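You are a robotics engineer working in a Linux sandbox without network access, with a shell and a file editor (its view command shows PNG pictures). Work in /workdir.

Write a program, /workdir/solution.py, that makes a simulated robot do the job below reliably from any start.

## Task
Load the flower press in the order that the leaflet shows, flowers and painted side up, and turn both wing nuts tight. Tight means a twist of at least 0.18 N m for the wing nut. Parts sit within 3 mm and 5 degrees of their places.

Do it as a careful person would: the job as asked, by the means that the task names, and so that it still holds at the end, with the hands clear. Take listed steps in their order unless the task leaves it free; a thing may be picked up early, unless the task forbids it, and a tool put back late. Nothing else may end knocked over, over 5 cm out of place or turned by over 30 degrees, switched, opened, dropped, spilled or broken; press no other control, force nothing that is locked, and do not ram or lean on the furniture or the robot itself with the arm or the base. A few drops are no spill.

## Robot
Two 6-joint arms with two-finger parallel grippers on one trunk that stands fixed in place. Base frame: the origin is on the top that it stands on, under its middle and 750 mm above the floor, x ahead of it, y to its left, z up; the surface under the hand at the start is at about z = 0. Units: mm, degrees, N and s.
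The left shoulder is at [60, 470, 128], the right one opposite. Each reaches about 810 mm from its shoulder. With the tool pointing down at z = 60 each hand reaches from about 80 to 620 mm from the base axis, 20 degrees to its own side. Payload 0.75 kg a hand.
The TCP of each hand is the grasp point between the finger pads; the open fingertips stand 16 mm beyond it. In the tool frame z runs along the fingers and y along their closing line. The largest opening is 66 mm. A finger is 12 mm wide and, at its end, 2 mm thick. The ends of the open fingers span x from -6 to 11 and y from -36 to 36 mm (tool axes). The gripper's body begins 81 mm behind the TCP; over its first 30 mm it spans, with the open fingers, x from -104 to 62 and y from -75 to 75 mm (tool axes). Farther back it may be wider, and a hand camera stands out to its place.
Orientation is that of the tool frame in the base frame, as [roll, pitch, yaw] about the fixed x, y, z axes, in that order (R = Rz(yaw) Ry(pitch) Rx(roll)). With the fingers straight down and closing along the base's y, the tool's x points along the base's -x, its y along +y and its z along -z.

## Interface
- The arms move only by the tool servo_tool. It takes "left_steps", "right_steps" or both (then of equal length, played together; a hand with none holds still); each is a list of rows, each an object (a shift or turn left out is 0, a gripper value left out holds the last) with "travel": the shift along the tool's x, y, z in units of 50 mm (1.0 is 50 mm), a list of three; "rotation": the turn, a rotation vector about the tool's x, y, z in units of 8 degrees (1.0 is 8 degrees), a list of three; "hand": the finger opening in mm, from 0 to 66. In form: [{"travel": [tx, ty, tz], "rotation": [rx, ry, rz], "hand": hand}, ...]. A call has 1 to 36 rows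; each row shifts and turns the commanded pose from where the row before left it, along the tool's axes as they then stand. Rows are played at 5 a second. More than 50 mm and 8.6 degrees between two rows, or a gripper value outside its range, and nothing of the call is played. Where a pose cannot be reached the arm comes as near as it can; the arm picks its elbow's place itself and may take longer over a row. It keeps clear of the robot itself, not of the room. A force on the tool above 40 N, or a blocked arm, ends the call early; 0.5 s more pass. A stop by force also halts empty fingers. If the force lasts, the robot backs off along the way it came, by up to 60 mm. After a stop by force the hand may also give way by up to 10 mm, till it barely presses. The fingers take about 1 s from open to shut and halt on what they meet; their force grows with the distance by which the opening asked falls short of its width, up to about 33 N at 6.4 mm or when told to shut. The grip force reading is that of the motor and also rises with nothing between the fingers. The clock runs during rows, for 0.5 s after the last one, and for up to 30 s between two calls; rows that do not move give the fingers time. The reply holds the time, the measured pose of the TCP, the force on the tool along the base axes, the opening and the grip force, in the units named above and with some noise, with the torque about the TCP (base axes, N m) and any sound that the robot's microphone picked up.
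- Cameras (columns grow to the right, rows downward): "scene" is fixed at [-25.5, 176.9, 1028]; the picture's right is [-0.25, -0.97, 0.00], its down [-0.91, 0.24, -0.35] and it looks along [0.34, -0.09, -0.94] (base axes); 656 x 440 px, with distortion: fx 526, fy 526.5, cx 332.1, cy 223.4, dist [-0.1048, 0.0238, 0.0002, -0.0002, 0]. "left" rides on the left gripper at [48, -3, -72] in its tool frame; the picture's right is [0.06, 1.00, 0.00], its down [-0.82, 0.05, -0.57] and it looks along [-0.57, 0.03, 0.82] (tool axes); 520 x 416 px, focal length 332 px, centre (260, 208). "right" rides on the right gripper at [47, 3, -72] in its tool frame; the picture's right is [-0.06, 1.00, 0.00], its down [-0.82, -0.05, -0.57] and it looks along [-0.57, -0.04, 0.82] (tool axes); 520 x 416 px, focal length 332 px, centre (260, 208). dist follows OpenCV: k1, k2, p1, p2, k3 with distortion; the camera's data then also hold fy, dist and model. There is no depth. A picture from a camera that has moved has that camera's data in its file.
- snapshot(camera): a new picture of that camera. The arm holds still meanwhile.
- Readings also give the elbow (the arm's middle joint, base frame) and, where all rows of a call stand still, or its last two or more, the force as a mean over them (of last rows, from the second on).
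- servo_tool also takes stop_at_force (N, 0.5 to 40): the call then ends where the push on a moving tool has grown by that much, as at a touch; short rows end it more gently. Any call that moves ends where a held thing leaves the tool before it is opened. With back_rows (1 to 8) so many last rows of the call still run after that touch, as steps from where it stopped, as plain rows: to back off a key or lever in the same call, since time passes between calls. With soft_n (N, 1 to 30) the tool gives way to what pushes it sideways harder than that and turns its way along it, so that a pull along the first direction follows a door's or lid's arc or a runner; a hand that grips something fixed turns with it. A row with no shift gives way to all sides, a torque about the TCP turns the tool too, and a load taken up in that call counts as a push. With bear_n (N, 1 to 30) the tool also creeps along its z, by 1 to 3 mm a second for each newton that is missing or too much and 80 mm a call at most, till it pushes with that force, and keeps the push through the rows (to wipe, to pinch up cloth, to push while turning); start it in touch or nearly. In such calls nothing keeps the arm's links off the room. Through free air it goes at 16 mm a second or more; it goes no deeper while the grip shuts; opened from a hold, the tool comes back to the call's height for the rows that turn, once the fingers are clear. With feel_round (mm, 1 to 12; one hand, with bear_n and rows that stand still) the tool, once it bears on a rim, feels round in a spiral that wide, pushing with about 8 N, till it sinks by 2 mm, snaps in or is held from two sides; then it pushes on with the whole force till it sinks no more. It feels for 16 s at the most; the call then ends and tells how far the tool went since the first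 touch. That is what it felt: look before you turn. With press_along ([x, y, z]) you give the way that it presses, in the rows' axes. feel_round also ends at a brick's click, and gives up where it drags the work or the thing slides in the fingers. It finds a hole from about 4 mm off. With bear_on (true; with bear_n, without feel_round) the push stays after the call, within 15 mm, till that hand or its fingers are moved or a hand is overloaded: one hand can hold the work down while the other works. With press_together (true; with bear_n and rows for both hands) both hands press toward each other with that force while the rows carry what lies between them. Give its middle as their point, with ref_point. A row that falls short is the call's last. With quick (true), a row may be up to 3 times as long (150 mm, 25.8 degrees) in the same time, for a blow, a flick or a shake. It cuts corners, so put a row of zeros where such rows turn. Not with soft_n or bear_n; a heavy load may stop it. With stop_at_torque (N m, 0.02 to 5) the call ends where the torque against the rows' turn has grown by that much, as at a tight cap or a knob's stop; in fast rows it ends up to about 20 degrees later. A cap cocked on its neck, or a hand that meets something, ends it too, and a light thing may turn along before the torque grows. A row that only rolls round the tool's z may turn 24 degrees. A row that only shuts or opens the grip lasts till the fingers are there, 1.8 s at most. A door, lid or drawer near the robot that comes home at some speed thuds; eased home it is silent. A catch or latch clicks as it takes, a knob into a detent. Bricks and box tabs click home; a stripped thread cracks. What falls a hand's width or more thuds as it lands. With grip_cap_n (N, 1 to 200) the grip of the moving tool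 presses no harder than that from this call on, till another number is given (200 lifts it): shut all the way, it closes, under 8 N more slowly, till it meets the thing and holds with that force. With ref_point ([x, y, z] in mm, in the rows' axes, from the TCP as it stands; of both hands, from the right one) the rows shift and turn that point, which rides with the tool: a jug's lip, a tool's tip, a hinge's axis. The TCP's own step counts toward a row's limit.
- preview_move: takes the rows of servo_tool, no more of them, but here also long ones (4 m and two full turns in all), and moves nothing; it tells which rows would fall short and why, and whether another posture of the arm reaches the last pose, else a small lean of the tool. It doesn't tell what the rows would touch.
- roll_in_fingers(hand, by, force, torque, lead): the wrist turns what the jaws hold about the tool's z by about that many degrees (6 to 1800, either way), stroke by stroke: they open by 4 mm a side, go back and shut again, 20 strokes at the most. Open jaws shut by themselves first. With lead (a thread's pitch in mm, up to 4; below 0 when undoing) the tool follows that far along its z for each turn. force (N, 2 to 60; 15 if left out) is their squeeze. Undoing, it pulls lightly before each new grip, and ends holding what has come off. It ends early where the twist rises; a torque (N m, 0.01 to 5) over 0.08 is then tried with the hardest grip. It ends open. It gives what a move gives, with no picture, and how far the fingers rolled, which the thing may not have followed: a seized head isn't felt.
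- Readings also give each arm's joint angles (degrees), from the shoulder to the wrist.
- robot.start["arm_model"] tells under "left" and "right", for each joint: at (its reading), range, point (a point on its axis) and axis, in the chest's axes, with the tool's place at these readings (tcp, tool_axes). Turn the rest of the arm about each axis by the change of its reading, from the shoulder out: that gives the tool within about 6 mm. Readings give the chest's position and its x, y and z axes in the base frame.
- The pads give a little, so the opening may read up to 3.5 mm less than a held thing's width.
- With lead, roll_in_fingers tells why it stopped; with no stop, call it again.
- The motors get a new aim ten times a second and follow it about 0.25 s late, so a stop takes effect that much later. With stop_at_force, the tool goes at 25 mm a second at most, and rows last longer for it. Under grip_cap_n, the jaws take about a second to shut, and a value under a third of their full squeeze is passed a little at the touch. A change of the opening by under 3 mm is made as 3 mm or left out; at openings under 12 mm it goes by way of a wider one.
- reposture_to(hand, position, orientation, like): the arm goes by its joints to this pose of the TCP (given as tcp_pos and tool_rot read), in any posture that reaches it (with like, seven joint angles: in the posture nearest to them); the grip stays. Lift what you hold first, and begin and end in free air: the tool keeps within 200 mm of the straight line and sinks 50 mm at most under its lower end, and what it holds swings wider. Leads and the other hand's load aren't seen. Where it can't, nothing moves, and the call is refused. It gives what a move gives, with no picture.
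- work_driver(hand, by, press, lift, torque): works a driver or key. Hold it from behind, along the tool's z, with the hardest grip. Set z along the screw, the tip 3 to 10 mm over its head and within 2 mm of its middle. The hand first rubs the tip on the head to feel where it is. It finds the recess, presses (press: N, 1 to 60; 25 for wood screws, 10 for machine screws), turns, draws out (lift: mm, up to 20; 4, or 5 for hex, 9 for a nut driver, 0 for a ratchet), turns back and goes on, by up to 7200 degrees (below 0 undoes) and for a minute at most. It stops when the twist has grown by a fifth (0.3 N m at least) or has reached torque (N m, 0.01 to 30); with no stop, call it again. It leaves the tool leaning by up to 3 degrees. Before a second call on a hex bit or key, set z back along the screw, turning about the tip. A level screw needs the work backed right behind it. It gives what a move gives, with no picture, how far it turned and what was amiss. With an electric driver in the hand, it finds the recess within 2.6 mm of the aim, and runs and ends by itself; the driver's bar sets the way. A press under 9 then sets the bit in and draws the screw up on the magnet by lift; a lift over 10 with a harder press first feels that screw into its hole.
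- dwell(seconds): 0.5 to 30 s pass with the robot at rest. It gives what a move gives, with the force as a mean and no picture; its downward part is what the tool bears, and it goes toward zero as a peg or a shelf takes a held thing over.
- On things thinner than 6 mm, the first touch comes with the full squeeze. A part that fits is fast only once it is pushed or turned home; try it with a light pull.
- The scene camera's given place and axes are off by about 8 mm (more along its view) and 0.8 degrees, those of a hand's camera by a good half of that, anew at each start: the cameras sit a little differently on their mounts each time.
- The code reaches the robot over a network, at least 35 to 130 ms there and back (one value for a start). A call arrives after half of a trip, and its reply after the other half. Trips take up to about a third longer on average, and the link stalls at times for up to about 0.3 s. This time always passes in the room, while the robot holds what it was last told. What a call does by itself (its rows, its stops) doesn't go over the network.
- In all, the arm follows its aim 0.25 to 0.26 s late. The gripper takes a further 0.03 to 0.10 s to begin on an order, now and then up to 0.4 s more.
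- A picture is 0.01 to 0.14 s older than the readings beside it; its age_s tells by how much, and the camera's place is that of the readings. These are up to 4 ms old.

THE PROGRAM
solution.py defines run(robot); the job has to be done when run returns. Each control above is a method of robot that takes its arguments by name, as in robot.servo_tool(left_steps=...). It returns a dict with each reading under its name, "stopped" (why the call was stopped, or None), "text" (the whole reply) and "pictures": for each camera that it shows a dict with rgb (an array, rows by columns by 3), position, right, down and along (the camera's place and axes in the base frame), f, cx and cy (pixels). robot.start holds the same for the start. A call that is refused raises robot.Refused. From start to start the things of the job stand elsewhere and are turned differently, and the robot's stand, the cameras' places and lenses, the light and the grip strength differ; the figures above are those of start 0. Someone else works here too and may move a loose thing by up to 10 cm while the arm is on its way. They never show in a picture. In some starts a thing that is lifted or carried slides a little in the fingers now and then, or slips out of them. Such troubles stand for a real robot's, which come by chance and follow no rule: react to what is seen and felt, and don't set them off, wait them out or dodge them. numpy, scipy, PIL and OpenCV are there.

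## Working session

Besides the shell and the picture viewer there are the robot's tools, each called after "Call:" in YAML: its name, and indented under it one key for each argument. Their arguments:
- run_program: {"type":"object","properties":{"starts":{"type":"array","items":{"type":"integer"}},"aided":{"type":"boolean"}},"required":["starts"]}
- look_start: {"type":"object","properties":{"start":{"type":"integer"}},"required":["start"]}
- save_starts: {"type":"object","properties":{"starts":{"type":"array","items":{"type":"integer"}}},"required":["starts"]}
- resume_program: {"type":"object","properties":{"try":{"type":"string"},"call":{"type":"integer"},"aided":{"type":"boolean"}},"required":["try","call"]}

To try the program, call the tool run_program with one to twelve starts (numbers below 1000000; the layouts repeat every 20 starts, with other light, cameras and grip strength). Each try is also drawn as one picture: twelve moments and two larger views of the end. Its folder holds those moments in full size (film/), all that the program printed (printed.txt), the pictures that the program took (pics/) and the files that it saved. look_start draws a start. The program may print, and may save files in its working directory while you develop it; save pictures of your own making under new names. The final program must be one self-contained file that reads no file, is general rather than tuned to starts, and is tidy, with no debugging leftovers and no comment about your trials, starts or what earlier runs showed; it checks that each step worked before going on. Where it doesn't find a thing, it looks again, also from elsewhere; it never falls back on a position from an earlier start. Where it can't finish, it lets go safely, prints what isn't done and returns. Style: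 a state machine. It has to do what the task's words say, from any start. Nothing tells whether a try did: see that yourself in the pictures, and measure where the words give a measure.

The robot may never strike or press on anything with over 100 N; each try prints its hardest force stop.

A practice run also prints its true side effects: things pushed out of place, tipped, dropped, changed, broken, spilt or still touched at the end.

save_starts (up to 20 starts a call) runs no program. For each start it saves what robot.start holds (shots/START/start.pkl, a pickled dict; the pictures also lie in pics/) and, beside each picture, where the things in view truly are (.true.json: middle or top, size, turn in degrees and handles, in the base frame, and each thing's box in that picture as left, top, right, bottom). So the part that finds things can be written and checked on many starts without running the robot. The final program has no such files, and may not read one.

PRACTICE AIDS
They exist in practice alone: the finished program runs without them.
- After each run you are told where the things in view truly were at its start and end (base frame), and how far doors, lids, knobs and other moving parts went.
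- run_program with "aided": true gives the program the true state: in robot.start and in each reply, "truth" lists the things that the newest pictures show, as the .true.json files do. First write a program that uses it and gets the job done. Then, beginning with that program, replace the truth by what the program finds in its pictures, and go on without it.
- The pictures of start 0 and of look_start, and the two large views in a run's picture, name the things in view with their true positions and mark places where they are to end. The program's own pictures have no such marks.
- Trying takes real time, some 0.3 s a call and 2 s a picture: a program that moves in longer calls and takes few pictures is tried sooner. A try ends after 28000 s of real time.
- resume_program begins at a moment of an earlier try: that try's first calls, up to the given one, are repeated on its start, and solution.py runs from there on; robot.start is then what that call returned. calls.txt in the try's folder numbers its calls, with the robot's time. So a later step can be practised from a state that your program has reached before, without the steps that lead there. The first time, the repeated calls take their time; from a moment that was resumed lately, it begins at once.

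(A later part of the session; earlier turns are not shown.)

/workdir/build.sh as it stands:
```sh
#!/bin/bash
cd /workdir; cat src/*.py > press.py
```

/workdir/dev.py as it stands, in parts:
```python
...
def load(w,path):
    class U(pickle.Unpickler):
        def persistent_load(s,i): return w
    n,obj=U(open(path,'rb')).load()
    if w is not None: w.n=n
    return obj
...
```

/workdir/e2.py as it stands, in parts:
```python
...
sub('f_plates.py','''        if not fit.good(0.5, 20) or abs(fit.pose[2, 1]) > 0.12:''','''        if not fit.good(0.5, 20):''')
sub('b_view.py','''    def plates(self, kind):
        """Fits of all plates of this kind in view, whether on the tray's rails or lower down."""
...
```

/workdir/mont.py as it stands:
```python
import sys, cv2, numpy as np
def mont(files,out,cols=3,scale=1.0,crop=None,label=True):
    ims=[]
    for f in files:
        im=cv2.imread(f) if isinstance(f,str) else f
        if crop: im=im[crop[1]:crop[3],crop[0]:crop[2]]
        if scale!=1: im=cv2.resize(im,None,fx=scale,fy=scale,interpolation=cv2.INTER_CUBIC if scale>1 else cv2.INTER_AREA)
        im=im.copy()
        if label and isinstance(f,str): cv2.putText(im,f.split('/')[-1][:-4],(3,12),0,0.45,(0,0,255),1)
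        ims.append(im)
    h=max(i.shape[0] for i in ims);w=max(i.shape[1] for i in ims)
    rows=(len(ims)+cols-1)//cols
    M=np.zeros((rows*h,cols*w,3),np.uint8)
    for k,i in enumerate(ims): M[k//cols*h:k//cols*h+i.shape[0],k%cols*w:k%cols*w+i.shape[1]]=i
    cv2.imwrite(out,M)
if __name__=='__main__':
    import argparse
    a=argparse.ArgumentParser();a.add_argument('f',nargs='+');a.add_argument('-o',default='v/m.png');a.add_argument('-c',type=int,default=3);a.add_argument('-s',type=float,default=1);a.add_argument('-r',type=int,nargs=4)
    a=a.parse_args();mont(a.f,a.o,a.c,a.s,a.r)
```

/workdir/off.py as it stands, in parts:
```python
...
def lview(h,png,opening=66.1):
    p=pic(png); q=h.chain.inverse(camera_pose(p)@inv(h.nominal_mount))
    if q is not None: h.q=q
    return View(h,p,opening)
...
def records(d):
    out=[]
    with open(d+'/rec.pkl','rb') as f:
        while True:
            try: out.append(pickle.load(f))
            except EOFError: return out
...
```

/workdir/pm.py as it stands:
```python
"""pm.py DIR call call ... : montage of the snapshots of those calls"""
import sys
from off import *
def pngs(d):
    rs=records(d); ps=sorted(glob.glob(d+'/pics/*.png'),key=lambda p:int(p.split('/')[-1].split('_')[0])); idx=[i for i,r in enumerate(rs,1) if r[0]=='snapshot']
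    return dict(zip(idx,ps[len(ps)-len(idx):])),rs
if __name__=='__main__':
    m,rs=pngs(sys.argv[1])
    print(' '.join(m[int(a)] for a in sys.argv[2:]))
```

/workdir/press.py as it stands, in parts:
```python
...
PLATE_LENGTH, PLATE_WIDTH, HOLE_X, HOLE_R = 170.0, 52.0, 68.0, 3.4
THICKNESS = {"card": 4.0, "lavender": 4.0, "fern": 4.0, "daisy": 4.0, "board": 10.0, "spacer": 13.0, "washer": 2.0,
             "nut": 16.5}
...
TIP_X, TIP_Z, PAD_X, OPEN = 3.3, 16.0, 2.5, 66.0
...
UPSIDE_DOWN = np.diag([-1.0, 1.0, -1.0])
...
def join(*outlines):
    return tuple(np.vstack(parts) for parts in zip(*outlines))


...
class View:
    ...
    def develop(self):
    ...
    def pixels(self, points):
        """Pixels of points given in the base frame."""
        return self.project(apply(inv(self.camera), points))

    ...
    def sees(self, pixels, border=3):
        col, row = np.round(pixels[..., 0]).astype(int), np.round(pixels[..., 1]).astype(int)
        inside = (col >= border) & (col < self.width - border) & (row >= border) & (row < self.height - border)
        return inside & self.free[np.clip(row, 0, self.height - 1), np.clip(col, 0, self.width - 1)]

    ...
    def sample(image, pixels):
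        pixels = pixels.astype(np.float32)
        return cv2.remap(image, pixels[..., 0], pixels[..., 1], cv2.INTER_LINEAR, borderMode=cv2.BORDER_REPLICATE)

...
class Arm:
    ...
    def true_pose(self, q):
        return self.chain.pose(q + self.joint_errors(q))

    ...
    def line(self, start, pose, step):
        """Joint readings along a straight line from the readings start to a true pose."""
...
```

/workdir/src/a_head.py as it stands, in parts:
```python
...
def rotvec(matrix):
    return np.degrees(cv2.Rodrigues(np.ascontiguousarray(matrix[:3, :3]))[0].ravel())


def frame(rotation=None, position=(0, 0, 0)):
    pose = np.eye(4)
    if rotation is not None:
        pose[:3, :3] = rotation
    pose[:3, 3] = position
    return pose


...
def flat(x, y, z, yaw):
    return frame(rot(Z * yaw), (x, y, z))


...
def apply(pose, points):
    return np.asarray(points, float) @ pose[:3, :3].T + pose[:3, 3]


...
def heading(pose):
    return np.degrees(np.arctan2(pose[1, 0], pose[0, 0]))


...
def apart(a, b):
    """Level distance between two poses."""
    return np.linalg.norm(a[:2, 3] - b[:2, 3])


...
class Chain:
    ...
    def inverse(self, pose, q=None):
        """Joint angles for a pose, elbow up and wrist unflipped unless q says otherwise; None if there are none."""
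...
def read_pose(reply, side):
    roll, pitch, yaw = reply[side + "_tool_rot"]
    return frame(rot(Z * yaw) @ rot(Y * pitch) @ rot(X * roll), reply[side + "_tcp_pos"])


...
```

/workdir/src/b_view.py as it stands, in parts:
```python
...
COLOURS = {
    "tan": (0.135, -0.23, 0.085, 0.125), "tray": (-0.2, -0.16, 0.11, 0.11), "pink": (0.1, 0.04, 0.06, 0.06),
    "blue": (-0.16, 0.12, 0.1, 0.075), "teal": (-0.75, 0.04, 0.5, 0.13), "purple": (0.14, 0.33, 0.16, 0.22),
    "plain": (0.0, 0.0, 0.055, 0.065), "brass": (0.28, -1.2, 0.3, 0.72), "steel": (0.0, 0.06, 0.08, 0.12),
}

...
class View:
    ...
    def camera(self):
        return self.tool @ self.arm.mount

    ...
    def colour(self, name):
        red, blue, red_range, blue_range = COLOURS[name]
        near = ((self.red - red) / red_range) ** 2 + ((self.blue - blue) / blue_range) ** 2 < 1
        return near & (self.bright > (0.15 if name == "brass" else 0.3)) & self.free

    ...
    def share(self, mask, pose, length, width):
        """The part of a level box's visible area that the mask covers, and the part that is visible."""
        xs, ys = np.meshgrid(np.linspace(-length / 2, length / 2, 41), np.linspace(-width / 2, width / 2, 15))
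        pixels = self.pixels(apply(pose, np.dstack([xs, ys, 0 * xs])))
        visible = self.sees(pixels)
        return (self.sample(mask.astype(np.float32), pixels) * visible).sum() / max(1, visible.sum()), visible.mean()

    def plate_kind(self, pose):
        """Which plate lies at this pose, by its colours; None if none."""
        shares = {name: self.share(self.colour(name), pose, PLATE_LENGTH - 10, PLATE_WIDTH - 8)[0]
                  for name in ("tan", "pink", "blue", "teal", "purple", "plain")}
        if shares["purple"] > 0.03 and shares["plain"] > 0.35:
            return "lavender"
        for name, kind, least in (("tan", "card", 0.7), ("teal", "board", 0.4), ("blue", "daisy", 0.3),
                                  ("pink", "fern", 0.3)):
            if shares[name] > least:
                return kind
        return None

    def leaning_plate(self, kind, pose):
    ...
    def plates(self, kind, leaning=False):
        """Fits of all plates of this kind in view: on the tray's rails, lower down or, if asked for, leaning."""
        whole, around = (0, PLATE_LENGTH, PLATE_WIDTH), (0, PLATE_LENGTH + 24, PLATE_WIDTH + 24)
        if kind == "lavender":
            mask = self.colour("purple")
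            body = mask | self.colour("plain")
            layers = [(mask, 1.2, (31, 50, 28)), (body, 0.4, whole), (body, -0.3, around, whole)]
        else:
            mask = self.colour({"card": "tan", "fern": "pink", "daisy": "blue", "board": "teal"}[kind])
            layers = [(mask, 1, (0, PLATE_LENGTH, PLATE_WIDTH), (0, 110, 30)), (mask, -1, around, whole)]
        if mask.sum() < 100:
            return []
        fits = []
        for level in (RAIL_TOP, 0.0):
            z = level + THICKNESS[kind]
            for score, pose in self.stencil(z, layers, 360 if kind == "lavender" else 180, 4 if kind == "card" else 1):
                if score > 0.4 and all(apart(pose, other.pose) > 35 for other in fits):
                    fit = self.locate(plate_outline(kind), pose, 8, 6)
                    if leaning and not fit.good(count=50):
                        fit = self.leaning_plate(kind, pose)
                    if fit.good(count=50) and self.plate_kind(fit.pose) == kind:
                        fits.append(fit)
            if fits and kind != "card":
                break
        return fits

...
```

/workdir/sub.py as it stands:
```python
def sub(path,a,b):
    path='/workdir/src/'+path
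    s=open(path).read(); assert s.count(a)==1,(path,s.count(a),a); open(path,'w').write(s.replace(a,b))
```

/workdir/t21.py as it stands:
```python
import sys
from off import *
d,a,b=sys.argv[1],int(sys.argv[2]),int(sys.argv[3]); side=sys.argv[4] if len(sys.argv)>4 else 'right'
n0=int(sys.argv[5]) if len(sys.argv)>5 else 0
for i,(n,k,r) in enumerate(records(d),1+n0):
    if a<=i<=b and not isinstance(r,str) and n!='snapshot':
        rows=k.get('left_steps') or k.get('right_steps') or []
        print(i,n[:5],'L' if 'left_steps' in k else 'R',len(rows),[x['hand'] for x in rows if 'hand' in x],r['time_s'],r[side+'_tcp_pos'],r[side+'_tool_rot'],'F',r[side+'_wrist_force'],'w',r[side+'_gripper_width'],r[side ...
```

```bash
cd /workdir && python3 - <<'E'
import pickle,numpy as np
np.set_printoptions(precision=2,suppress=True,linewidth=170)
for d,acc in pickle.load(open('colours.pkl','rb')):
    print(d[5:],' | '.join(f"{k[0][0]}{k[1][:4]} {np.median(np.array(a)[:,:2],0)} {np.array(a)[:,3].mean():.1f}" for k,a in sorted(acc.items()) if (k[0]=='right' or k[1]=='card') and k[1]!='fern'))
E
python3 mont.py $(python3 - <<'E'
import pm
m,rs=pm.pngs('runs/046_start32')
ks=[k for k in m if 174<k<185][:1]+[k for k in m if 301<k<312][:1]
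m2,_=pm.pngs('runs/046_start34')
print(*[m[k] for k in ks], [m2[k] for k in m2 if 'right' in m2[k]][2])
E
) -o v/m.png -c 3 -s 0.8
```

```text
043_start21 lcard [ 0.15 -0.27] 0.9 | rboar [-0.55  0.05] 1.0 | rcard [ 0.14 -0.25] 1.0 | rdais [-0.17  0.15] 1.0 | rlave [-0.02  0.01] 1.0
043_start27 lcard [ 0.15 -0.25] 1.0 | rboar [-0.57  0.04] 1.0 | rcard [ 0.15 -0.25] 1.0 | rdais [-0.16  0.15] 1.0 | rlave [-0.02  0.01] 1.0
044_start28 lcard [ 0.15 -0.25] 1.0 | rboar [-0.53  0.05] 1.0 | rcard [ 0.14 -0.22] 0.9 | rdais [-0.15  0.13] 1.0 | rlave [-0.02  0.02] 1.0
044_start29 lcard [ 0.14 -0.25] 1.0 | rboar [-0.58  0.05] 1.0 | rcard [ 0.14 -0.24] 0.9 | rdais [-0.17  0.14] 1.0 | rlave [-0.01  0.01] 1.0
044_start30 lcard [ 0.15 -0.26] 1.0 | rboar [-0.56  0.05] 1.0 | rcard [ 0.14 -0.24] 1.0 | rdais [-0.17  0.14] 1.0 | rlave [-0.01  0.  ] 1.0
044_start31 lcard [ 0.14 -0.25] 1.0 | rboar [-0.54  0.04] 1.0 | rcard [ 0.14 -0.24] 0.9 | rdais [-0.16  0.14] 1.0 | rlave [-0.01  0.01] 1.0
046_start32 lcard [ 0.15 -0.23] 1.0 | rboar [-0.57  0.06] 1.0 | rcard [ 0.13 -0.22] 1.0 | rdais [-0.15  0.01] 0.3 | rlave [ 0. -0.] 1.0
046_start33 lcard [ 0.15 -0.25] 1.0 | rboar [-0.56  0.05] 1.0 | rcard [ 0.14 -0.22] 1.0 | rdais [-0.16  0.12] 1.0 | rlave [-0.01  0.  ] 1.0
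046_start34 lcard [ 0.15 -0.23] 1.0 | rboar [-0.52  0.05] 1.0 | rcard [ 0.13 -0.21] 1.0 | rdais [-0.15  0.11] 1.0 | rlave [-0.01 -0.  ] 1.0
046_start35 lcard [ 0.14 -0.21] 1.0 | rboar [-0.5   0.05] 1.0 | rcard [ 0.13 -0.2 ] 1.0 | rdais [-0.14  0.11] 1.0 | rlave [-0.01  0.01] 1.0
046_start36 lcard [ 0.14 -0.24] 1.0 | rboar [-0.55  0.05] 1.0 | rcard [ 0.13 -0.21] 0.9 | rdais [-0.16  0.13] 1.0 | rlave [-0.01  0.  ] 1.0
046_start37 lcard [ 0.15 -0.26] 1.0 | rboar [-0.54  0.05] 1.0 | rcard [ 0.14 -0.24] 1.0 | rdais [-0.16  0.14] 1.0 | rlave [-0.02  0.02] 1.0
033_start0 lcard [ 0.14 -0.24] 1.0 | rboar [-0.48  0.04] 1.0 | rcard [ 0.14 -0.23] 1.0 | rdais [-0.15  0.13] 1.0 | rlave [-0.02  0.02] 1.0
033_start12 lcard [ 0.15 -0.24] 1.0 | rboar [-0.56  0.05] 1.0 | rcard [ 0.14 -0.23] 1.0 | rdais [-0.15  0.08] 0.9 | rlave [-0.  0.] 1.0
033_start13 lcard [ 0.15 -0.26] 1.0 | rboar [-0.6   0.05] 1.0 | rcard [ 0.15 -0.26] 1.0 | rdais [-0.17  0.15] 1.0 | rlave [-0.02  0.02] 0.6
033_start15 lcard [ 0.14 -0.23] 1.0 | rboar [-0.6   0.05] 1.0 | rcard [ 0.15 -0.25] 1.0 | rdais [-0.16  0.14] 1.0 | rlave [-0.01  0.02] 1.0
```

View /workdir/v/m.png

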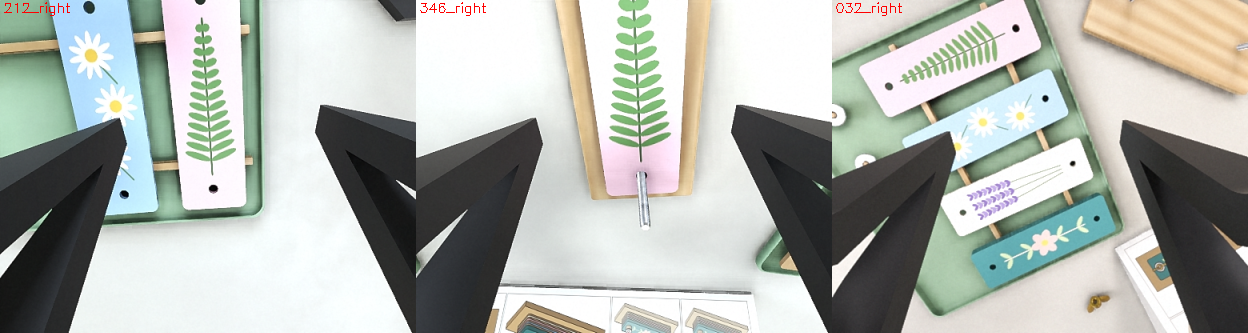

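```bash
cd /workdir && cat > t55.py <<'E'
from off import *
import pm,sys,os
data=[]
for d in ['runs/046_start32','runs/046_start34','runs/046_start35','runs/033_start12','runs/033_start15','runs/033_start13','runs/044_start28']:
    m,rs=pm.pngs(d)
    cks=sorted(glob.glob(d+'/ck_*.pkl'),key=lambda p:int(p.split('_')[-1][:-4]))
    ck=[c for c in cks if 100<int(c.split('_')[-1][:-4])<200][0]
    for c,png in m.items():
        if c>430: break
        r=rs[c-1][2]; side=rs[c-1][1]['camera']
        if not r.get('truth') or side=='left' and c>120: continue
        ts=[t for t in r['truth'] if any(k in t['name'] for k in('blotter','corrugated','board')) and 'tray' not in t['name']]
        items=[]
        for t in ts:
            kind=[k for k in('lavender','fern','daisy','board','card') if k in t['name']][0]
            if t['tilt']>3 or t['centre'][2]>60: continue
            if any(np.hypot(*(np.array(u['centre'])-t['centre'])[:2])<40 and u['centre'][2]>t['centre'][2] for u in ts): continue
            items.append((kind,flat(*t['centre'][:2],t['centre'][2]+THICKNESS[kind]/2-1,t['yaw'])))
        if items: data.append((ck,side,png,r.get(side+'_gripper_width',66),items))
pickle.dump(data,open('plateviews.pkl','wb')); print(len(data))
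E
python3 t55.py; cat > t56.py <<'E'
from off import *
import sys
Js={}
def views(gains=(1.0,)):
    for ck,side,png,op,items in pickle.load(open('plateviews.pkl','rb')):
        if ck not in Js: Js[ck]=load(None,ck)
        h=getattr(Js[ck],side); v=lview(h,png,op); raw=v.raw
        for g in gains:
            if g!=1: v.raw=np.clip(raw*g,0,255).astype(np.uint8); v.develop()
            yield ck,g,png,v,items
if __name__=='__main__':
    out={}
    for ck,g,png,v,items in views((1.0,1.1)):
        for kind,pose in items:
            xs,ys=np.meshgrid(np.linspace(-80,80,41),np.linspace(-22,22,15))
            px=v.pixels(apply(pose,np.dstack([xs,ys,0*xs]))); vis=v.sees(px)
            if vis.mean()>.6: out.setdefault((ck[5:16],g,kind),[]).append(np.c_[v.sample(v.red,px)[vis],v.sample(v.blue,px)[vis],v.sample(v.bright,px)[vis]])
    pickle.dump(out,open('platecols.pkl','wb'))
    im=np.full((2*420,3*420,3),255,np.uint8)
    for i,kind in enumerate(('fern','daisy','lavender')):
        for j,g in enumerate((1.0,1.1)):
            a=np.vstack([np.vstack(x) for k,x in out.items() if k[2]==kind and k[1]==g])
            H=np.histogram2d(a[:,1],a[:,0],84,[[-.84,.84],[-.84,.84]])[0]; H=255-np.clip(np.log1p(H)*45,0,255)
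            t=cv2.cvtColor(cv2.resize(H[::-1].astype(np.uint8),(420,420),interpolation=cv2.INTER_NEAREST),cv2.COLOR_GRAY2BGR)
            for k in range(-4,5): cv2.line(t,(210+k*50,0),(210+k*50,420),(255,180,180) if k else (0,0,255),1); cv2.line(t,(0,210+k*50),(420,210+k*50),(255,180,180) if k else (0,0,255),1)
            im[j*420:j*420+420,i*420:i*420+420]=t
    cv2.imwrite('v/m.png',im)
E
time python3 t56.py
```

```text
519
real	0m40.060s
user	0m39.671s
sys	0m1.239s
```

View /workdir/v/m.png

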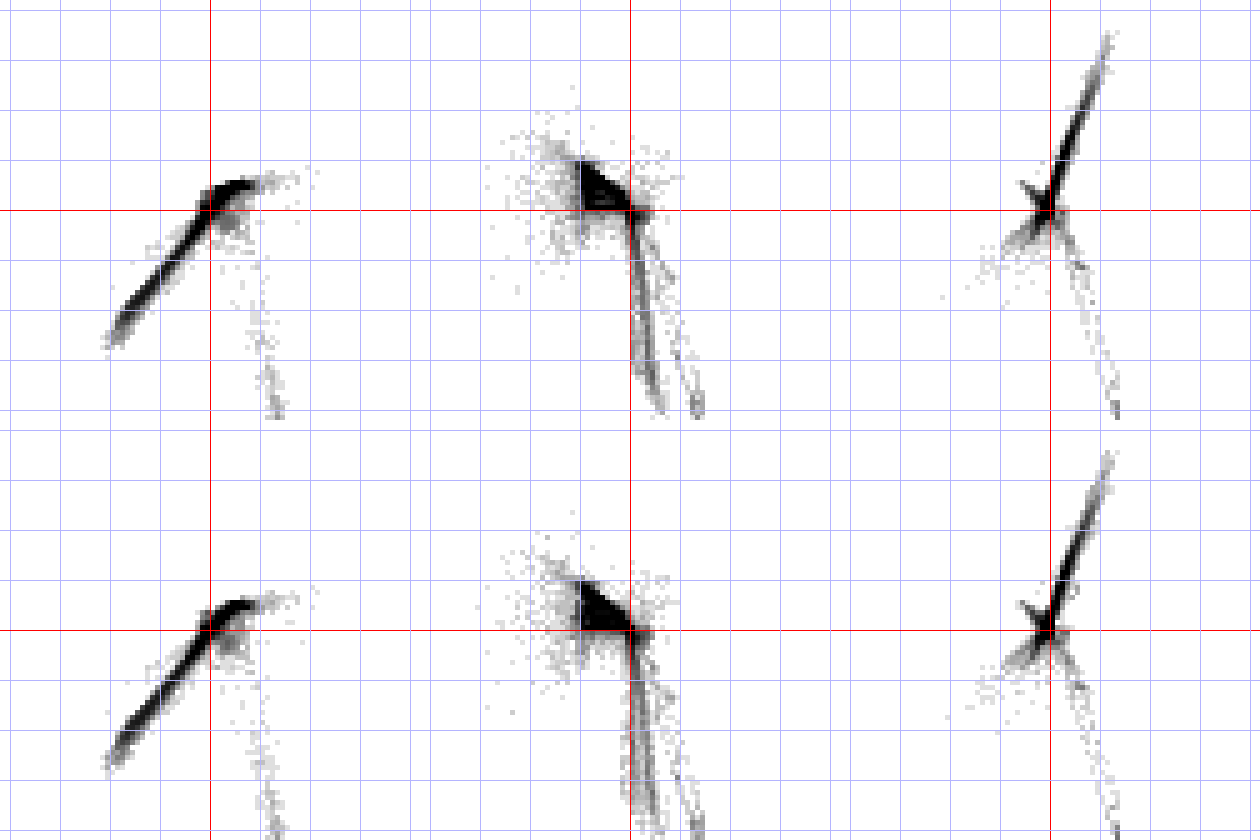

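```bash
cd /workdir && python3 - <<'E'
from sub import sub
sub('b_view.py','''"pink": (0.1, 0.04, 0.06, 0.06),
    "blue": (-0.16, 0.12, 0.1, 0.075), "teal": (-0.75, 0.04, 0.5, 0.13), "purple": (0.14, 0.33, 0.16, 0.22),
    "plain": (0.0, 0.0, 0.055, 0.065), "brass": (0.28, -1.2, 0.3, 0.72), "steel": (0.0, 0.06, 0.08, 0.12),
''','''"pink": (0.09, 0.06, 0.065, 0.07),
    "blue": (-0.15, 0.08, 0.105, 0.135), "teal": (-0.75, 0.04, 0.5, 0.13), "purple": (0.14, 0.35, 0.16, 0.22),
    "plain": (0.0, 0.0, 0.055, 0.065), "brass": (0.28, -1.2, 0.3, 0.72), "steel": (0.0, 0.06, 0.08, 0.12),
    "leaf": (-0.29, -0.39, 0.17, 0.2),
''')
sub('b_view.py','''        """Which plate lies at this pose, by its colours; None if none."""
        shares = {name: self.share(self.colour(name), pose, PLATE_LENGTH - 10, PLATE_WIDTH - 8)[0]
                  for name in ("tan", "pink", "blue", "teal", "purple", "plain")}
        if shares["purple"] > 0.03 and shares["plain"] > 0.35:
            return "lavender"
        for name, kind, least in (("tan", "card", 0.7), ("teal", "board", 0.4), ("blue", "daisy", 0.3),
                                  ("pink", "fern", 0.3)):
            if shares[name] > least:
                return kind
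        return None
''','''        """Which plate lies at this pose, or None; pale papers go by their flowers, as bright light bleaches them."""
        shares = {name: self.share(self.colour(name), pose, PLATE_LENGTH - 10, PLATE_WIDTH - 8)[0] for name in COLOURS}
        pale = shares["plain"] + shares["pink"] > 0.3
        tests = {"card": shares["tan"] > 0.7, "board": shares["teal"] > 0.4, "daisy": shares["blue"] > 0.3,
                 "fern": pale and (shares["leaf"] > 0.05 or shares["pink"] > 0.4), "lavender": pale and shares["purple"] > 0.025}
        return next((kind for kind, passed in tests.items() if passed), None)
''')
sub('b_view.py','''        if kind == "lavender":
            mask = self.colour("purple")
            body = mask | self.colour("plain")
            layers = [(mask, 1.2, (31, 50, 28)), (body, 0.4, whole), (body, -0.3, around, whole)]
        else:
            mask = self.colour({"card": "tan", "fern": "pink", "daisy": "blue", "board": "teal"}[kind])
            layers = [(mask, 1, (0, PLATE_LENGTH, PLATE_WIDTH), (0, 110, 30)), (mask, -1, around, whole)]
''','''        mask = self.colour({"card": "tan", "lavender": "purple", "fern": "leaf", "daisy": "blue", "board": "teal"}[kind])
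        if kind in ("lavender", "fern"):
            paper = self.colour("plain") | self.colour("pink") & (kind == "fern")
            flower = (31, 50, 28) if kind == "lavender" else (0, 112, 28)
            layers = [(mask, 1.2, flower), (mask | paper, 0.4, whole), (mask | paper, -0.3, around, whole)]
        else:
            layers = [(mask, 1, whole, (0, 110, 30)), (mask, -1, around, whole)]
''')
E
./build.sh; cat > t57.py <<'E'
from t56 import *
import collections
res=collections.Counter(); bad=[]; srch=collections.Counter(); n=0
for ck,g,png,v,items in views((1.0,1.15)):
    n+=1
    for kind,pose in items:
        vis=v.share(v.free,pose,160,44)[1]
        if vis>.6:
            k=v.plate_kind(pose); res[g,kind,k]+=1
            if k!=kind and kind!='card': bad.append((g,png[5:],kind,k,round(vis,2),{c:round(float(v.share(v.colour(c),pose,160,44)[0]),2) for c in('leaf','pink','plain','blue','purple')}))
        if vis>.85 and kind in('fern','daisy','lavender') and pose[2,3]<19 and abs(pose[1,3])>100 and 'right' in png and (n//2)%2==0 and v.camera[2,3]>170:
            fs=v.plates(kind); ok=any(apart(f.pose,pose)<9 for f in fs); srch[g,kind,ok,len(fs)]+=1
            if not ok: bad.append(('search',g,png[5:],kind))
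for k in sorted(res,key=str): print(k,res[k])
for k in sorted(srch,key=str): print(k,srch[k])
for b in bad[:30]: print(*b)
E
time python3 t57.py
```

```text
(1.0, 'board', 'board') 108
(1.0, 'card', 'card') 408
(1.0, 'card', None) 6
(1.0, 'daisy', 'daisy') 116
(1.0, 'daisy', None) 4
(1.0, 'fern', 'fern') 86
(1.0, 'fern', None) 8
(1.0, 'lavender', 'lavender') 84
(1.0, 'lavender', None) 6
(1.15, 'board', 'board') 108
(1.15, 'card', 'card') 389
(1.15, 'card', None) 25
(1.15, 'daisy', 'daisy') 95
(1.15, 'daisy', None) 25
(1.15, 'fern', 'fern') 81
(1.15, 'fern', None) 13
(1.15, 'lavender', 'lavender') 84
(1.15, 'lavender', None) 6
(1.0, 'daisy', True, 1) 23
(1.0, 'fern', True, 1) 8
(1.0, 'lavender', True, 1) 19
(1.15, 'daisy', False, 0) 7
(1.15, 'daisy', True, 1) 20
(1.15, 'fern', True, 1) 13
(1.15, 'lavender', True, 1) 16
1.15 046_start32/pics/029_right.png daisy None 1.0 {'leaf': 0.0, 'pink': 0.0, 'plain': 0.95, 'blue': 0.01, 'purple': 0.0}
search 1.15 046_start32/pics/029_right.png daisy
1.15 046_start32/pics/032_right.png daisy None 0.84 {'leaf': 0.0, 'pink': 0.0, 'plain': 0.87, 'blue': 0.06, 'purple': 0.0}
1.15 046_start32/pics/038_right.png daisy None 1.0 {'leaf': 0.0, 'pink': 0.0, 'plain': 0.95, 'blue': 0.01, 'purple': 0.0}
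1.0 046_start32/pics/043_right.png fern None 0.64 {'leaf': 0.04, 'pink': 0.05, 'plain': 0.86, 'blue': 0.0, 'purple': 0.0}
1.15 046_start32/pics/043_right.png fern None 0.64 {'leaf': 0.04, 'pink': 0.01, 'plain': 0.87, 'blue': 0.0, 'purple': 0.0}
1.15 046_start32/pics/043_right.png daisy None 1.0 {'leaf': 0.0, 'pink': 0.0, 'plain': 0.94, 'blue': 0.02, 'purple': 0.0}
1.15 046_start32/pics/146_right.png daisy None 0.82 {'leaf': 0.0, 'pink': 0.0, 'plain': 0.95, 'blue': 0.01, 'purple': 0.0}
1.15 046_start32/pics/215_right.png daisy None 1.0 {'leaf': 0.0, 'pink': 0.0, 'plain': 0.95, 'blue': 0.01, 'purple': 0.0}
search 1.15 046_start32/pics/215_right.png daisy
1.15 046_start32/pics/225_right.png daisy None 0.83 {'leaf': 0.0, 'pink': 0.0, 'plain': 0.9, 'blue': 0.02, 'purple': 0.0}
1.0 046_start32/pics/267_right.png daisy None 0.99 {'leaf': 0.0, 'pink': 0.0, 'plain': 0.94, 'blue': 0.01, 'purple': 0.0}
1.15 046_start32/pics/267_right.png daisy None 0.99 {'leaf': 0.0, 'pink': 0.0, 'plain': 0.96, 'blue': 0.01, 'purple': 0.0}
search 1.15 046_start32/pics/267_right.png daisy
1.15 046_start32/pics/280_right.png daisy None 1.0 {'leaf': 0.0, 'pink': 0.0, 'plain': 0.94, 'blue': 0.02, 'purple': 0.0}
search 1.15 046_start32/pics/280_right.png daisy
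1.15 046_start32/pics/373_right.png daisy None 0.9 {'leaf': 0.0, 'pink': 0.0, 'plain': 0.75, 'blue': 0.11, 'purple': 0.0}
search 1.15 046_start32/pics/373_right.png daisy
1.15 046_start32/pics/375_right.png daisy None 0.8 {'leaf': 0.0, 'pink': 0.0, 'plain': 0.54, 'blue': 0.29, 'purple': 0.0}
1.15 046_start32/pics/379_right.png daisy None 0.66 {'leaf': 0.0, 'pink': 0.0, 'plain': 0.59, 'blue': 0.14, 'purple': 0.0}
1.15 046_start32/pics/384_right.png daisy None 0.93 {'leaf': 0.0, 'pink': 0.0, 'plain': 0.62, 'blue': 0.28, 'purple': 0.0}
1.15 046_start32/pics/463_right.png daisy None 0.9 {'leaf': 0.0, 'pink': 0.0, 'plain': 0.57, 'blue': 0.27, 'purple': 0.0}
search 1.15 046_start32/pics/463_right.png daisy
1.15 046_start32/pics/465_right.png daisy None 1.0 {'leaf': 0.0, 'pink': 0.0, 'plain': 0.95, 'blue': 0.01, 'purple': 0.0}
1.15 046_start32/pics/473_right.png daisy None 0.68 {'leaf': 0.0, 'pink': 0.0, 'plain': 0.86, 'blue': 0.09, 'purple': 0.0}
1.15 046_start34/pics/032_right.png daisy None 0.79 {'leaf': 0.0, 'pink': 0.0, 'plain': 0.8, 'blue': 0.1, 'purple': 0.0}
1.0 046_start34/pics/088_left.png fern None 0.86 {'leaf': 0.0, 'pink': 0.22, 'plain': 0.92, 'blue': 0.0, 'purple': 0.0}
1.15 046_start34/pics/088_left.png fern None 0.86 {'leaf': 0.0, 'pink': 0.01, 'plain': 0.98, 'blue': 0.0, 'purple': 0.0}
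1.15 046_start34/pics/088_left.png daisy None 0.8 {'leaf': 0.0, 'pink': 0.0, 'plain': 0.87, 'blue': 0.1, 'purple': 0.0}
1.0 046_start34/pics/135_left.png fern None 0.9 {'leaf': 0.0, 'pink': 0.07, 'plain': 0.26, 'blue': 0.0, 'purple': 0.0}
real	1m57.961s
user	1m57.626s
sys	0m1.167s
```

```bash
cd /workdir && python3 mont.py runs/046_start32/pics/{029,267,463}_right.png -o v/m.png -c 3 -s 0.8; python3 - <<'E'
import glob,cv2,numpy as np
# how often is the table near clipping, per start and camera
for d in sorted(glob.glob('runs/0[34][2346]_start*')):
    o=[]
    for s in('left','right'):
        ps=sorted(glob.glob(d+f'/pics/*_{s}.png'))[:14]
        if len(ps)<5: continue
        v=[np.percentile(cv2.imread(p).min(2),80) for p in ps]
        o.append(f'{s[0]} {np.median(v):.0f}/{max(v):.0f}')
    print(d[5:],*o,end=' || ')
E
```

```text
032_start0 r 200/215 || 032_start13 r 172/204 || 032_start15 r 103/107 || 033_start0 l 204/252 r 188/207 || 033_start12 l 196/222 r 220/237 || 033_start13 l 176/207 r 172/190 || 033_start15 l 196/227 r 96/109 || 034_start13 r 158/175 || 036_start13 l 170/182 r 168/189 || 042_start14 l 177/205 r 198/239 || 042_start15 l 200/226 r 96/109 || 042_start16 l 178/206 r 168/194 || 042_start19 l 188/207 r 182/200 || 042_start20 l 178/195 r 190/206 || 042_start24 l 186/199 r 212/223 || 043_start21 l 157/184 r 196/221 || 043_start27 l 177/195 r 156/171 || 044_start28 l 182/201 r 194/204 || 044_start29 l 193/217 r 188/226 || 044_start30 l 168/190 r 210/228 || 044_start31 l 156/173 r 176/204 || 046_start32 l 188/218 r 253/254 || 046_start33 l 190/216 r 209/228 || 046_start34 l 209/246 r 218/253 || 046_start35 l 198/207 r 209/227 || 046_start36 l 212/253 r 201/224 || 046_start37 l 178/207 r 206/212 || 
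```

View /workdir/v/m.png

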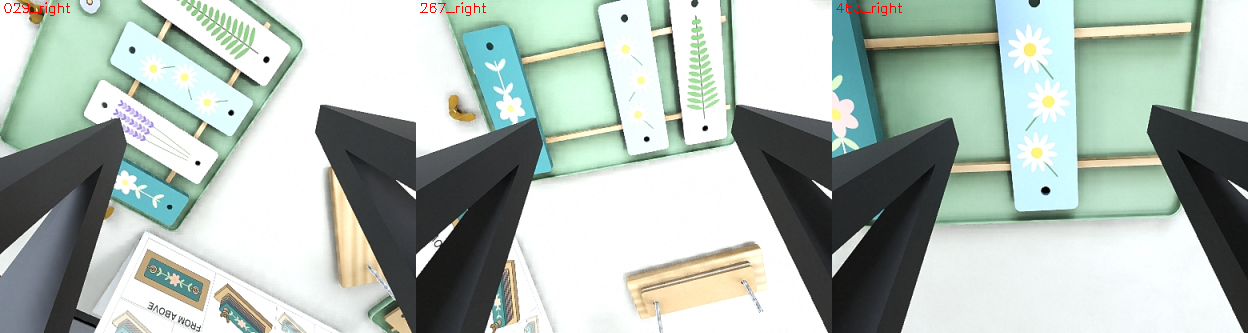

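```bash
cd /workdir && python3 - <<'E'
from sub import sub
sub('b_view.py','''    "leaf": (-0.29, -0.39, 0.17, 0.2),
''','''    "leaf": (-0.29, -0.39, 0.17, 0.2), "yolk": (0.04, -0.5, 0.08, 0.38),
''')
sub('b_view.py','''        pale = shares["plain"] + shares["pink"] > 0.3
        tests = {"card": shares["tan"] > 0.7, "board": shares["teal"] > 0.4, "daisy": shares["blue"] > 0.3,
                 "fern": pale and (shares["leaf"] > 0.05 or shares["pink"] > 0.4), "lavender": pale and shares["purple"] > 0.025}
''','''        pale = shares["plain"] + shares["pink"] + shares["blue"] > 0.35
        tests = {"card": shares["tan"] > 0.65, "board": shares["teal"] > 0.4,
                 "fern": pale and (shares["leaf"] > 0.04 or shares["pink"] > 0.4),
                 "lavender": pale and shares["purple"] > 0.025,
                 "daisy": shares["blue"] > 0.3 or (shares["plain"] + shares["blue"] > 0.75 and shares["yolk"] > 0.006)}
''')
E
./build.sh; sed -i "s/if vis>.85 and kind in/if 0 and vis>.85 and kind in/; s/'purple')/'purple','yolk')/" t57.py; python3 t57.py | cut -c1-170; python3 t21.py runs/046_start32 566 583 right | cut -c1-200
```

```text
(1.0, 'board', 'board') 108
(1.0, 'card', 'card') 408
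(1.0, 'card', None) 6
(1.0, 'daisy', 'daisy') 117
(1.0, 'daisy', None) 3
(1.0, 'fern', 'fern') 87
(1.0, 'fern', None) 7
(1.0, 'lavender', 'daisy') 1
(1.0, 'lavender', 'lavender') 84
(1.0, 'lavender', None) 5
(1.15, 'board', 'board') 108
(1.15, 'card', 'card') 391
(1.15, 'card', None) 23
(1.15, 'daisy', 'daisy') 115
(1.15, 'daisy', None) 5
(1.15, 'fern', 'fern') 82
(1.15, 'fern', None) 12
(1.15, 'lavender', 'daisy') 1
(1.15, 'lavender', 'lavender') 84
(1.15, 'lavender', None) 5
1.15 046_start32/pics/379_right.png daisy None 0.66 {'leaf': 0.0, 'pink': 0.0, 'plain': 0.59, 'blue': 0.14, 'purple': 0.0, 'yolk': 0.02}
1.0 046_start34/pics/088_left.png fern None 0.86 {'leaf': 0.0, 'pink': 0.22, 'plain': 0.92, 'blue': 0.0, 'purple': 0.0, 'yolk': 0.0}
1.15 046_start34/pics/088_left.png fern None 0.86 {'leaf': 0.0, 'pink': 0.01, 'plain': 0.98, 'blue': 0.0, 'purple': 0.0, 'yolk': 0.0}
1.15 046_start34/pics/088_left.png daisy None 0.8 {'leaf': 0.0, 'pink': 0.0, 'plain': 0.87, 'blue': 0.1, 'purple': 0.0, 'yolk': 0.0}
1.0 046_start34/pics/135_left.png fern None 0.9 {'leaf': 0.0, 'pink': 0.07, 'plain': 0.26, 'blue': 0.0, 'purple': 0.0, 'yolk': 0.0}
1.0 046_start34/pics/135_left.png daisy None 0.84 {'leaf': 0.0, 'pink': 0.0, 'plain': 0.0, 'blue': 0.01, 'purple': 0.0, 'yolk': 0.0}
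1.15 046_start34/pics/135_left.png fern None 0.9 {'leaf': 0.0, 'pink': 0.05, 'plain': 0.3, 'blue': 0.0, 'purple': 0.0, 'yolk': 0.0}
1.15 046_start34/pics/135_left.png daisy None 0.84 {'leaf': 0.0, 'pink': 0.0, 'plain': 0.0, 'blue': 0.01, 'purple': 0.0, 'yolk': 0.0}
1.15 046_start35/pics/096_left.png fern None 0.84 {'leaf': 0.0, 'pink': 0.01, 'plain': 0.99, 'blue': 0.0, 'purple': 0.0, 'yolk': 0.0}
1.0 046_start35/pics/149_left.png fern None 0.78 {'leaf': 0.0, 'pink': 0.31, 'plain': 0.45, 'blue': 0.0, 'purple': 0.0, 'yolk': 0.0}
1.0 046_start35/pics/149_left.png daisy None 0.78 {'leaf': 0.0, 'pink': 0.0, 'plain': 0.0, 'blue': 0.0, 'purple': 0.0, 'yolk': 0.0}
1.15 046_start35/pics/149_left.png fern None 0.78 {'leaf': 0.0, 'pink': 0.04, 'plain': 0.62, 'blue': 0.0, 'purple': 0.0, 'yolk': 0.0}
1.15 046_start35/pics/149_left.png daisy None 0.78 {'leaf': 0.0, 'pink': 0.0, 'plain': 0.0, 'blue': 0.0, 'purple': 0.0, 'yolk': 0.0}
1.15 033_start12/pics/075_left.png fern None 1.0 {'leaf': 0.0, 'pink': 0.04, 'plain': 0.87, 'blue': 0.0, 'purple': 0.0, 'yolk': 0.0}
1.15 033_start12/pics/095_left.png fern None 1.0 {'leaf': 0.0, 'pink': 0.17, 'plain': 0.83, 'blue': 0.0, 'purple': 0.0, 'yolk': 0.0}
1.0 033_start12/pics/107_left.png lavender None 0.65 {'leaf': 0.0, 'pink': 0.0, 'plain': 0.89, 'blue': 0.0, 'purple': 0.01, 'yolk': 0.0}
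1.0 033_start12/pics/107_left.png fern None 0.7 {'leaf': 0.0, 'pink': 0.27, 'plain': 0.44, 'blue': 0.0, 'purple': 0.0, 'yolk': 0.0}
1.15 033_start12/pics/107_left.png lavender None 0.65 {'leaf': 0.0, 'pink': 0.0, 'plain': 0.91, 'blue': 0.0, 'purple': 0.01, 'yolk': 0.0}
1.15 033_start12/pics/107_left.png fern None 0.7 {'leaf': 0.0, 'pink': 0.01, 'plain': 0.99, 'blue': 0.0, 'purple': 0.0, 'yolk': 0.0}
1.15 033_start12/pics/158_right.png fern None 1.0 {'leaf': 0.0, 'pink': 0.02, 'plain': 0.8, 'blue': 0.0, 'purple': 0.0, 'yolk': 0.0}
1.0 033_start12/pics/241_right.png fern None 0.84 {'leaf': 0.0, 'pink': 0.17, 'plain': 0.64, 'blue': 0.0, 'purple': 0.0, 'yolk': 0.0}
1.15 033_start12/pics/241_right.png fern None 0.84 {'leaf': 0.0, 'pink': 0.01, 'plain': 0.76, 'blue': 0.0, 'purple': 0.0, 'yolk': 0.0}
1.15 033_start13/pics/090_left.png fern None 1.0 {'leaf': 0.0, 'pink': 0.02, 'plain': 0.99, 'blue': 0.0, 'purple': 0.0, 'yolk': 0.0}
1.0 033_start13/pics/138_right.png lavender None 1.0 {'leaf': 0.0, 'pink': 0.0, 'plain': 0.86, 'blue': 0.07, 'purple': 0.0, 'yolk': 0.0}
1.15 033_start13/pics/138_right.png lavender None 1.0 {'leaf': 0.0, 'pink': 0.0, 'plain': 0.86, 'blue': 0.07, 'purple': 0.0, 'yolk': 0.0}
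1.0 033_start13/pics/147_right.png lavender None 1.0 {'leaf': 0.0, 'pink': 0.0, 'plain': 0.55, 'blue': 0.06, 'purple': 0.0, 'yolk': 0.04}
1.0 033_start13/pics/147_right.png fern None 0.78 {'leaf': 0.0, 'pink': 0.18, 'plain': 0.04, 'blue': 0.0, 'purple': 0.0, 'yolk': 0.0}
1.15 033_start13/pics/147_right.png lavender None 1.0 {'leaf': 0.0, 'pink': 0.0, 'plain': 0.55, 'blue': 0.06, 'purple': 0.0, 'yolk': 0.04}
1.15 033_start13/pics/147_right.png fern None 0.78 {'leaf': 0.0, 'pink': 0.18, 'plain': 0.04, 'blue': 0.0, 'purple': 0.0, 'yolk': 0.0}
1.0 033_start13/pics/173_right.png lavender None 0.76 {'leaf': 0.0, 'pink': 0.0, 'plain': 0.2, 'blue': 0.02, 'purple': 0.04, 'yolk': 0.0}
567 servo R 14 [66.0] 1064.2 [323.0, -401.7, 203.9] [178.4, -18.5, -168.6] F [7.1, 2.4, 2.3] w 65.5 0.1 
569 servo R 8 [66.0] 1066.9 [213.6, -445.9, 101.2] [178.7, 6.4, -175.8] F [1.7, 0.8, 2.7] w 65.5 0.0 
571 servo R 8 [66.0] 1069.3 [255.8, -441.2, 109.5] [179.7, -18.2, -175.1] F [1.0, 0.5, 3.1] w 65.5 0.0 
573 servo R 10 [37.6] 1072.4 [251.9, -449.3, 54.7] [178.2, 0.3, 124.2] F [0.7, -0.6, 3.4] w 37.4 0.1 
574 servo R 16 [] 1076.2 [260.6, -450.6, 41.2] [173.4, 3.3, 123.9] F [-4.3, -0.3, -1.3] w 37.4 0.0 
575 servo R 4 [] 1077.6 [250.7, -450.1, 24.0] [178.2, 0.7, 124.2] F [-3.8, -0.1, -0.9] w 37.4 0.2 
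576 servo R 2 [] 1078.6 [249.5, -450.1, 21.4] [178.9, 0.3, 124.1] F [-4.2, 0.5, 9.1] w 37.8 0.8 
577 servo R 2 [] 1079.6 [249.7, -450.0, 21.1] [179.1, 0.2, 124.1] F [-11.2, -1.1, 20.1] w 37.8 1.2 
578 servo R 1 [] 1080.5 [250.1, -450.0, 21.5] [179.0, 0.3, 124.1] F [0.2, -0.9, 6.0] w 37.8 1.2 
579 servo R 3 [0.0] 1086.5 [250.7, -450.1, 21.4] [178.7, 0.6, 124.1] F [2.1, -0.3, 2.2] w 13.7 33.3 
580 servo R 3 [29.7] 1087.8 [250.9, -449.7, 21.5] [178.7, 0.5, 124.2] F [-1.7, 0.9, 0.3] w 29.6 0.1 
581 servo R 6 [] 1089.7 [247.5, -447.9, 121.2] [179.0, 0.2, 124.1] F [-0.2, -0.2, -3.9] w 29.6 0.1 
582 servo R 22 [66.0] 1094.7 [269.9, -203.8, 198.7] [-179.8, 0.2, -92.1] F [-2.8, -3.2, -3.0] w 65.9 0.1 
583 servo L 3 [66.0] 1095.9 [270.0, -203.7, 198.9] [-179.7, 0.2, -92.1] F [-2.4, -3.3, -2.2] w 65.9 0.1 
```

```bash
cd /workdir && python3 - <<'E'
from off import *
import pm
for d,c in(('runs/046_start32',579),('runs/046_start35',278),('runs/046_start37',295),('runs/044_start29',485)):
    rs=records(d); r=rs[c-1]
    print(d,r[1]); print({k:v for k,v in r[2].items() if k in('time_s','stopped') or 'sound' in k}, rs[c-2][2]['time_s']); print([l for l in r[2]['text'].split('\n') if not l.startswith(('left_','right_','chest','truth'))][:5])
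import collections
for d in sorted(glob.glob('runs/046*')):
    rs=records(d); o=[]
    for i,(n,k,r) in enumerate(rs):
        st=k.get('left_steps') or k.get('right_steps')
        if n=='servo_tool' and 'grip_cap_n' in k and st[0].get('hand')==0:
            s='left' if 'left_steps' in k else 'right'; o.append((i+1,round(r['time_s']-rs[i-1][2]['time_s'],1),r[s+'_gripper_width']))
    print(d,[x for x in o if x[1]>2.5])
m,rs=pm.pngs('runs/046_start32')
print([(c,m[c]) for c in m if 566<c<625])
for c in range(570,860):
    t=[(t['centre'],t['tilt']) for t in (rs[c][2].get('truth') or []) if 'washer' in t['name'] and t['centre'][2]<60]
    if t and rs[c][0]=='snapshot': print(c+1,m[c+1],t)
E
```

```text
runs/046_start32 {'right_steps': [{'hand': 0.0}, {}, {}], 'grip_cap_n': 200}
{'stopped': None, 'time_s': 1086.5} 1080.5
['time_s: 1086.5', "right joints allow a turn about the tool's z of: [110.0, -230.0]"]
runs/046_start35 {'left_steps': [{'hand': 0.0}, {}, {}], 'grip_cap_n': 200}
{'stopped': None, 'time_s': 552.1} 546.1
['time_s: 552.1', "left joints allow a turn about the tool's z of: [170.0, -170.0]"]
runs/046_start37 {'left_steps': [{'hand': 0.0}, {}, {}], 'grip_cap_n': 200}
{'stopped': None, 'time_s': 596.3} 594.6
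['time_s: 596.3', "left joints allow a turn about the tool's z of: [110.0, -230.0]"]
runs/044_start29 {'right_steps': [{'travel': [-0.022643329419116908, 0.048919381725982605, -0.10174505014760428], 'rotation': [-0.17361732512588712, -0.05882877055911497, 0.010353400000405332]}]}
{'stopped': None, 'time_s': 952.1} 951.3
['time_s: 952.1', "right joints allow a turn about the tool's z of: [100.0, -250.0]"]
runs/046_start32 [(579, 6.0, 13.7)]Traceback (most recent call last):
  File "<stdin>", line 12, in <module>
KeyError: 'time_s'
```

```bash
cd /workdir && python3 - <<'E'
from off import *
import pm
for d in sorted(glob.glob('runs/04[346]*')):
    rs=records(d); o=[]; t=0
    for i,(n,k,r) in enumerate(rs):
        st=k.get('left_steps') or k.get('right_steps')
        if n=='servo_tool' and 'grip_cap_n' in k and st[0].get('hand')==0 and len(st)==3:
            s='left' if 'left_steps' in k else 'right'; o.append((i+1,round(r['time_s']-t,1),r[s+'_gripper_width']))
        t=r.get('time_s',t) if isinstance(r,dict) else t
    print(d,[x for x in o if x[1]>2.7])
m,rs=pm.pngs('runs/046_start32')
print([(c,m[c][-13:]) for c in m if 566<c<625])
for c in range(570,859):
    t=[(t['centre'],t['tilt']) for t in (rs[c][2].get('truth') or []) if 'washer' in t['name'] and t['centre'][2]<60]
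    if t and rs[c][0]=='snapshot': print(c+1,m[c+1],t)
E
```

```text
runs/043_start21 []
runs/043_start27 []
runs/044_start28 []
runs/044_start29 [(486, 5.9, 13.4)]
runs/044_start30 [(384, 6.0, 11.2), (686, 6.0, 52.0)]
runs/044_start31 [(457, 6.0, 11.2)]
runs/046_start32 [(579, 6.0, 13.7)]
runs/046_start33 [(342, 6.0, 21.3), (440, 6.0, 13.4), (487, 6.0, 13.4)]
runs/046_start34 []
runs/046_start35 [(278, 6.0, 22.2), (417, 6.0, 11.0), (467, 6.0, 10.8)]
runs/046_start36 [(415, 6.0, 11.5), (494, 6.0, 11.0)]
runs/046_start37 [(438, 5.9, 12.4), (522, 6.0, 10.4)]
[(568, '623_right.png'), (570, '625_right.png'), (572, '627_right.png'), (585, '641_right.png'), (586, '642_right.png'), (588, '644_right.png'), (590, '646_right.png'), (592, '648_right.png'), (594, '650_right.png'), (596, '652_right.png'), (598, '654_right.png'), (600, '656_right.png'), (602, '658_right.png'), (604, '660_right.png'), (606, '662_right.png'), (608, '664_right.png'), (610, '666_right.png'), (612, '668_right.png'), (615, '/671_left.png'), (617, '/673_left.png'), (619, '/675_left.png'), (621, '/678_left.png'), (623, '/680_left.png')]
572 runs/046_start32/pics/627_right.png [([247.0, -450.0, 15.0], 0)]
592 runs/046_start32/pics/648_right.png [([244.0, -451.0, 15.0], 90)]
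606 runs/046_start32/pics/662_right.png [([244.0, -451.0, 15.0], 90)]
633 runs/046_start32/pics/690_left.png [([244.0, -451.0, 15.0], 90)]
647 runs/046_start32/pics/704_right.png [([244.0, -451.0, 15.0], 90)]
661 runs/046_start32/pics/718_right.png [([244.0, -451.0, 15.0], 90)]
663 runs/046_start32/pics/720_right.png [([244.0, -451.0, 15.0], 90)]
702 runs/046_start32/pics/760_right.png [([244.0, -451.0, 15.0], 90)]
706 runs/046_start32/pics/764_right.png [([244.0, -451.0, 15.0], 90)]
716 runs/046_start32/pics/775_right.png [([244.0, -451.0, 15.0], 90)]
757 runs/046_start32/pics/816_right.png [([244.0, -451.0, 15.0], 90)]
771 runs/046_start32/pics/831_right.png [([244.0, -451.0, 15.0], 90)]
798 runs/046_start32/pics/858_left.png [([244.0, -451.0, 15.0], 90)]
812 runs/046_start32/pics/873_right.png [([244.0, -451.0, 15.0], 90)]
826 runs/046_start32/pics/887_right.png [([244.0, -451.0, 15.0], 90)]
828 runs/046_start32/pics/889_right.png [([244.0, -451.0, 15.0], 90)]
```

```bash
cd /workdir && python3 - <<'E'
from off import *
import pm
m,rs=pm.pngs('runs/046_start32')
J=load(None,'runs/046_start32/ck_566.pkl'); h=J.right
ims=[]
for c,p in((570,(245.5,-449.6,14)),(572,(245.5,-449.6,14)),(592,(244,-451,14)),(606,(244,-451,14))):
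    v=lview(h,m[c]); u=v.pixels(np.array(p)).astype(int); print(u)
    u=np.clip(u,60,[460,356]); ims.append(cv2.resize(cv2.imread(m[c])[u[1]-60:u[1]+60,u[0]-60:u[0]+60],None,fx=2.7,fy=2.7,interpolation=cv2.INTER_CUBIC))
cv2.imwrite('v/m.png',np.hstack(ims))
for c in range(573,580):
    q=h.chain.inverse(read_pose(rs[c-1][2],'right'),h.q); P_=h.true_pose(q)
    print(c,apply(P_,[TIP_X,0,TIP_Z]),apply(P_,[TIP_X,0,7]),rotvec(frame(UPSIDE_DOWN)@flat(0,0,0,180-heading(P_))@P_))
E
```

```text
[254 143]
[255 134]
[209  25]
[253 151]
573 [ 248.11 -447.31   38.44] [ 248.   -447.35   47.44] [-0.78 -0.2  -0.  ]
574 [ 258.37 -448.32   24.52] [ 257.37 -448.41   33.47] [-5.49 -3.31 -0.16]
575 [ 246.95 -448.05    7.64] [ 246.79 -448.05   16.64] [-0.79 -0.57 -0.  ]
576 [ 245.53 -448.07    5.1 ] [ 245.5  -448.06   14.1 ] [-0.11 -0.15 -0.  ]
577 [ 245.67 -447.98    4.82] [ 245.68 -447.96   13.82] [ 0.09 -0.04  0.  ]
578 [ 246.11 -447.99    5.21] [ 246.1  -447.97   14.21] [-0.01 -0.15 -0.  ]
579 [ 246.83 -448.11    5.07] [ 246.75 -448.08   14.07] [-0.3  -0.46 -0.  ]
```

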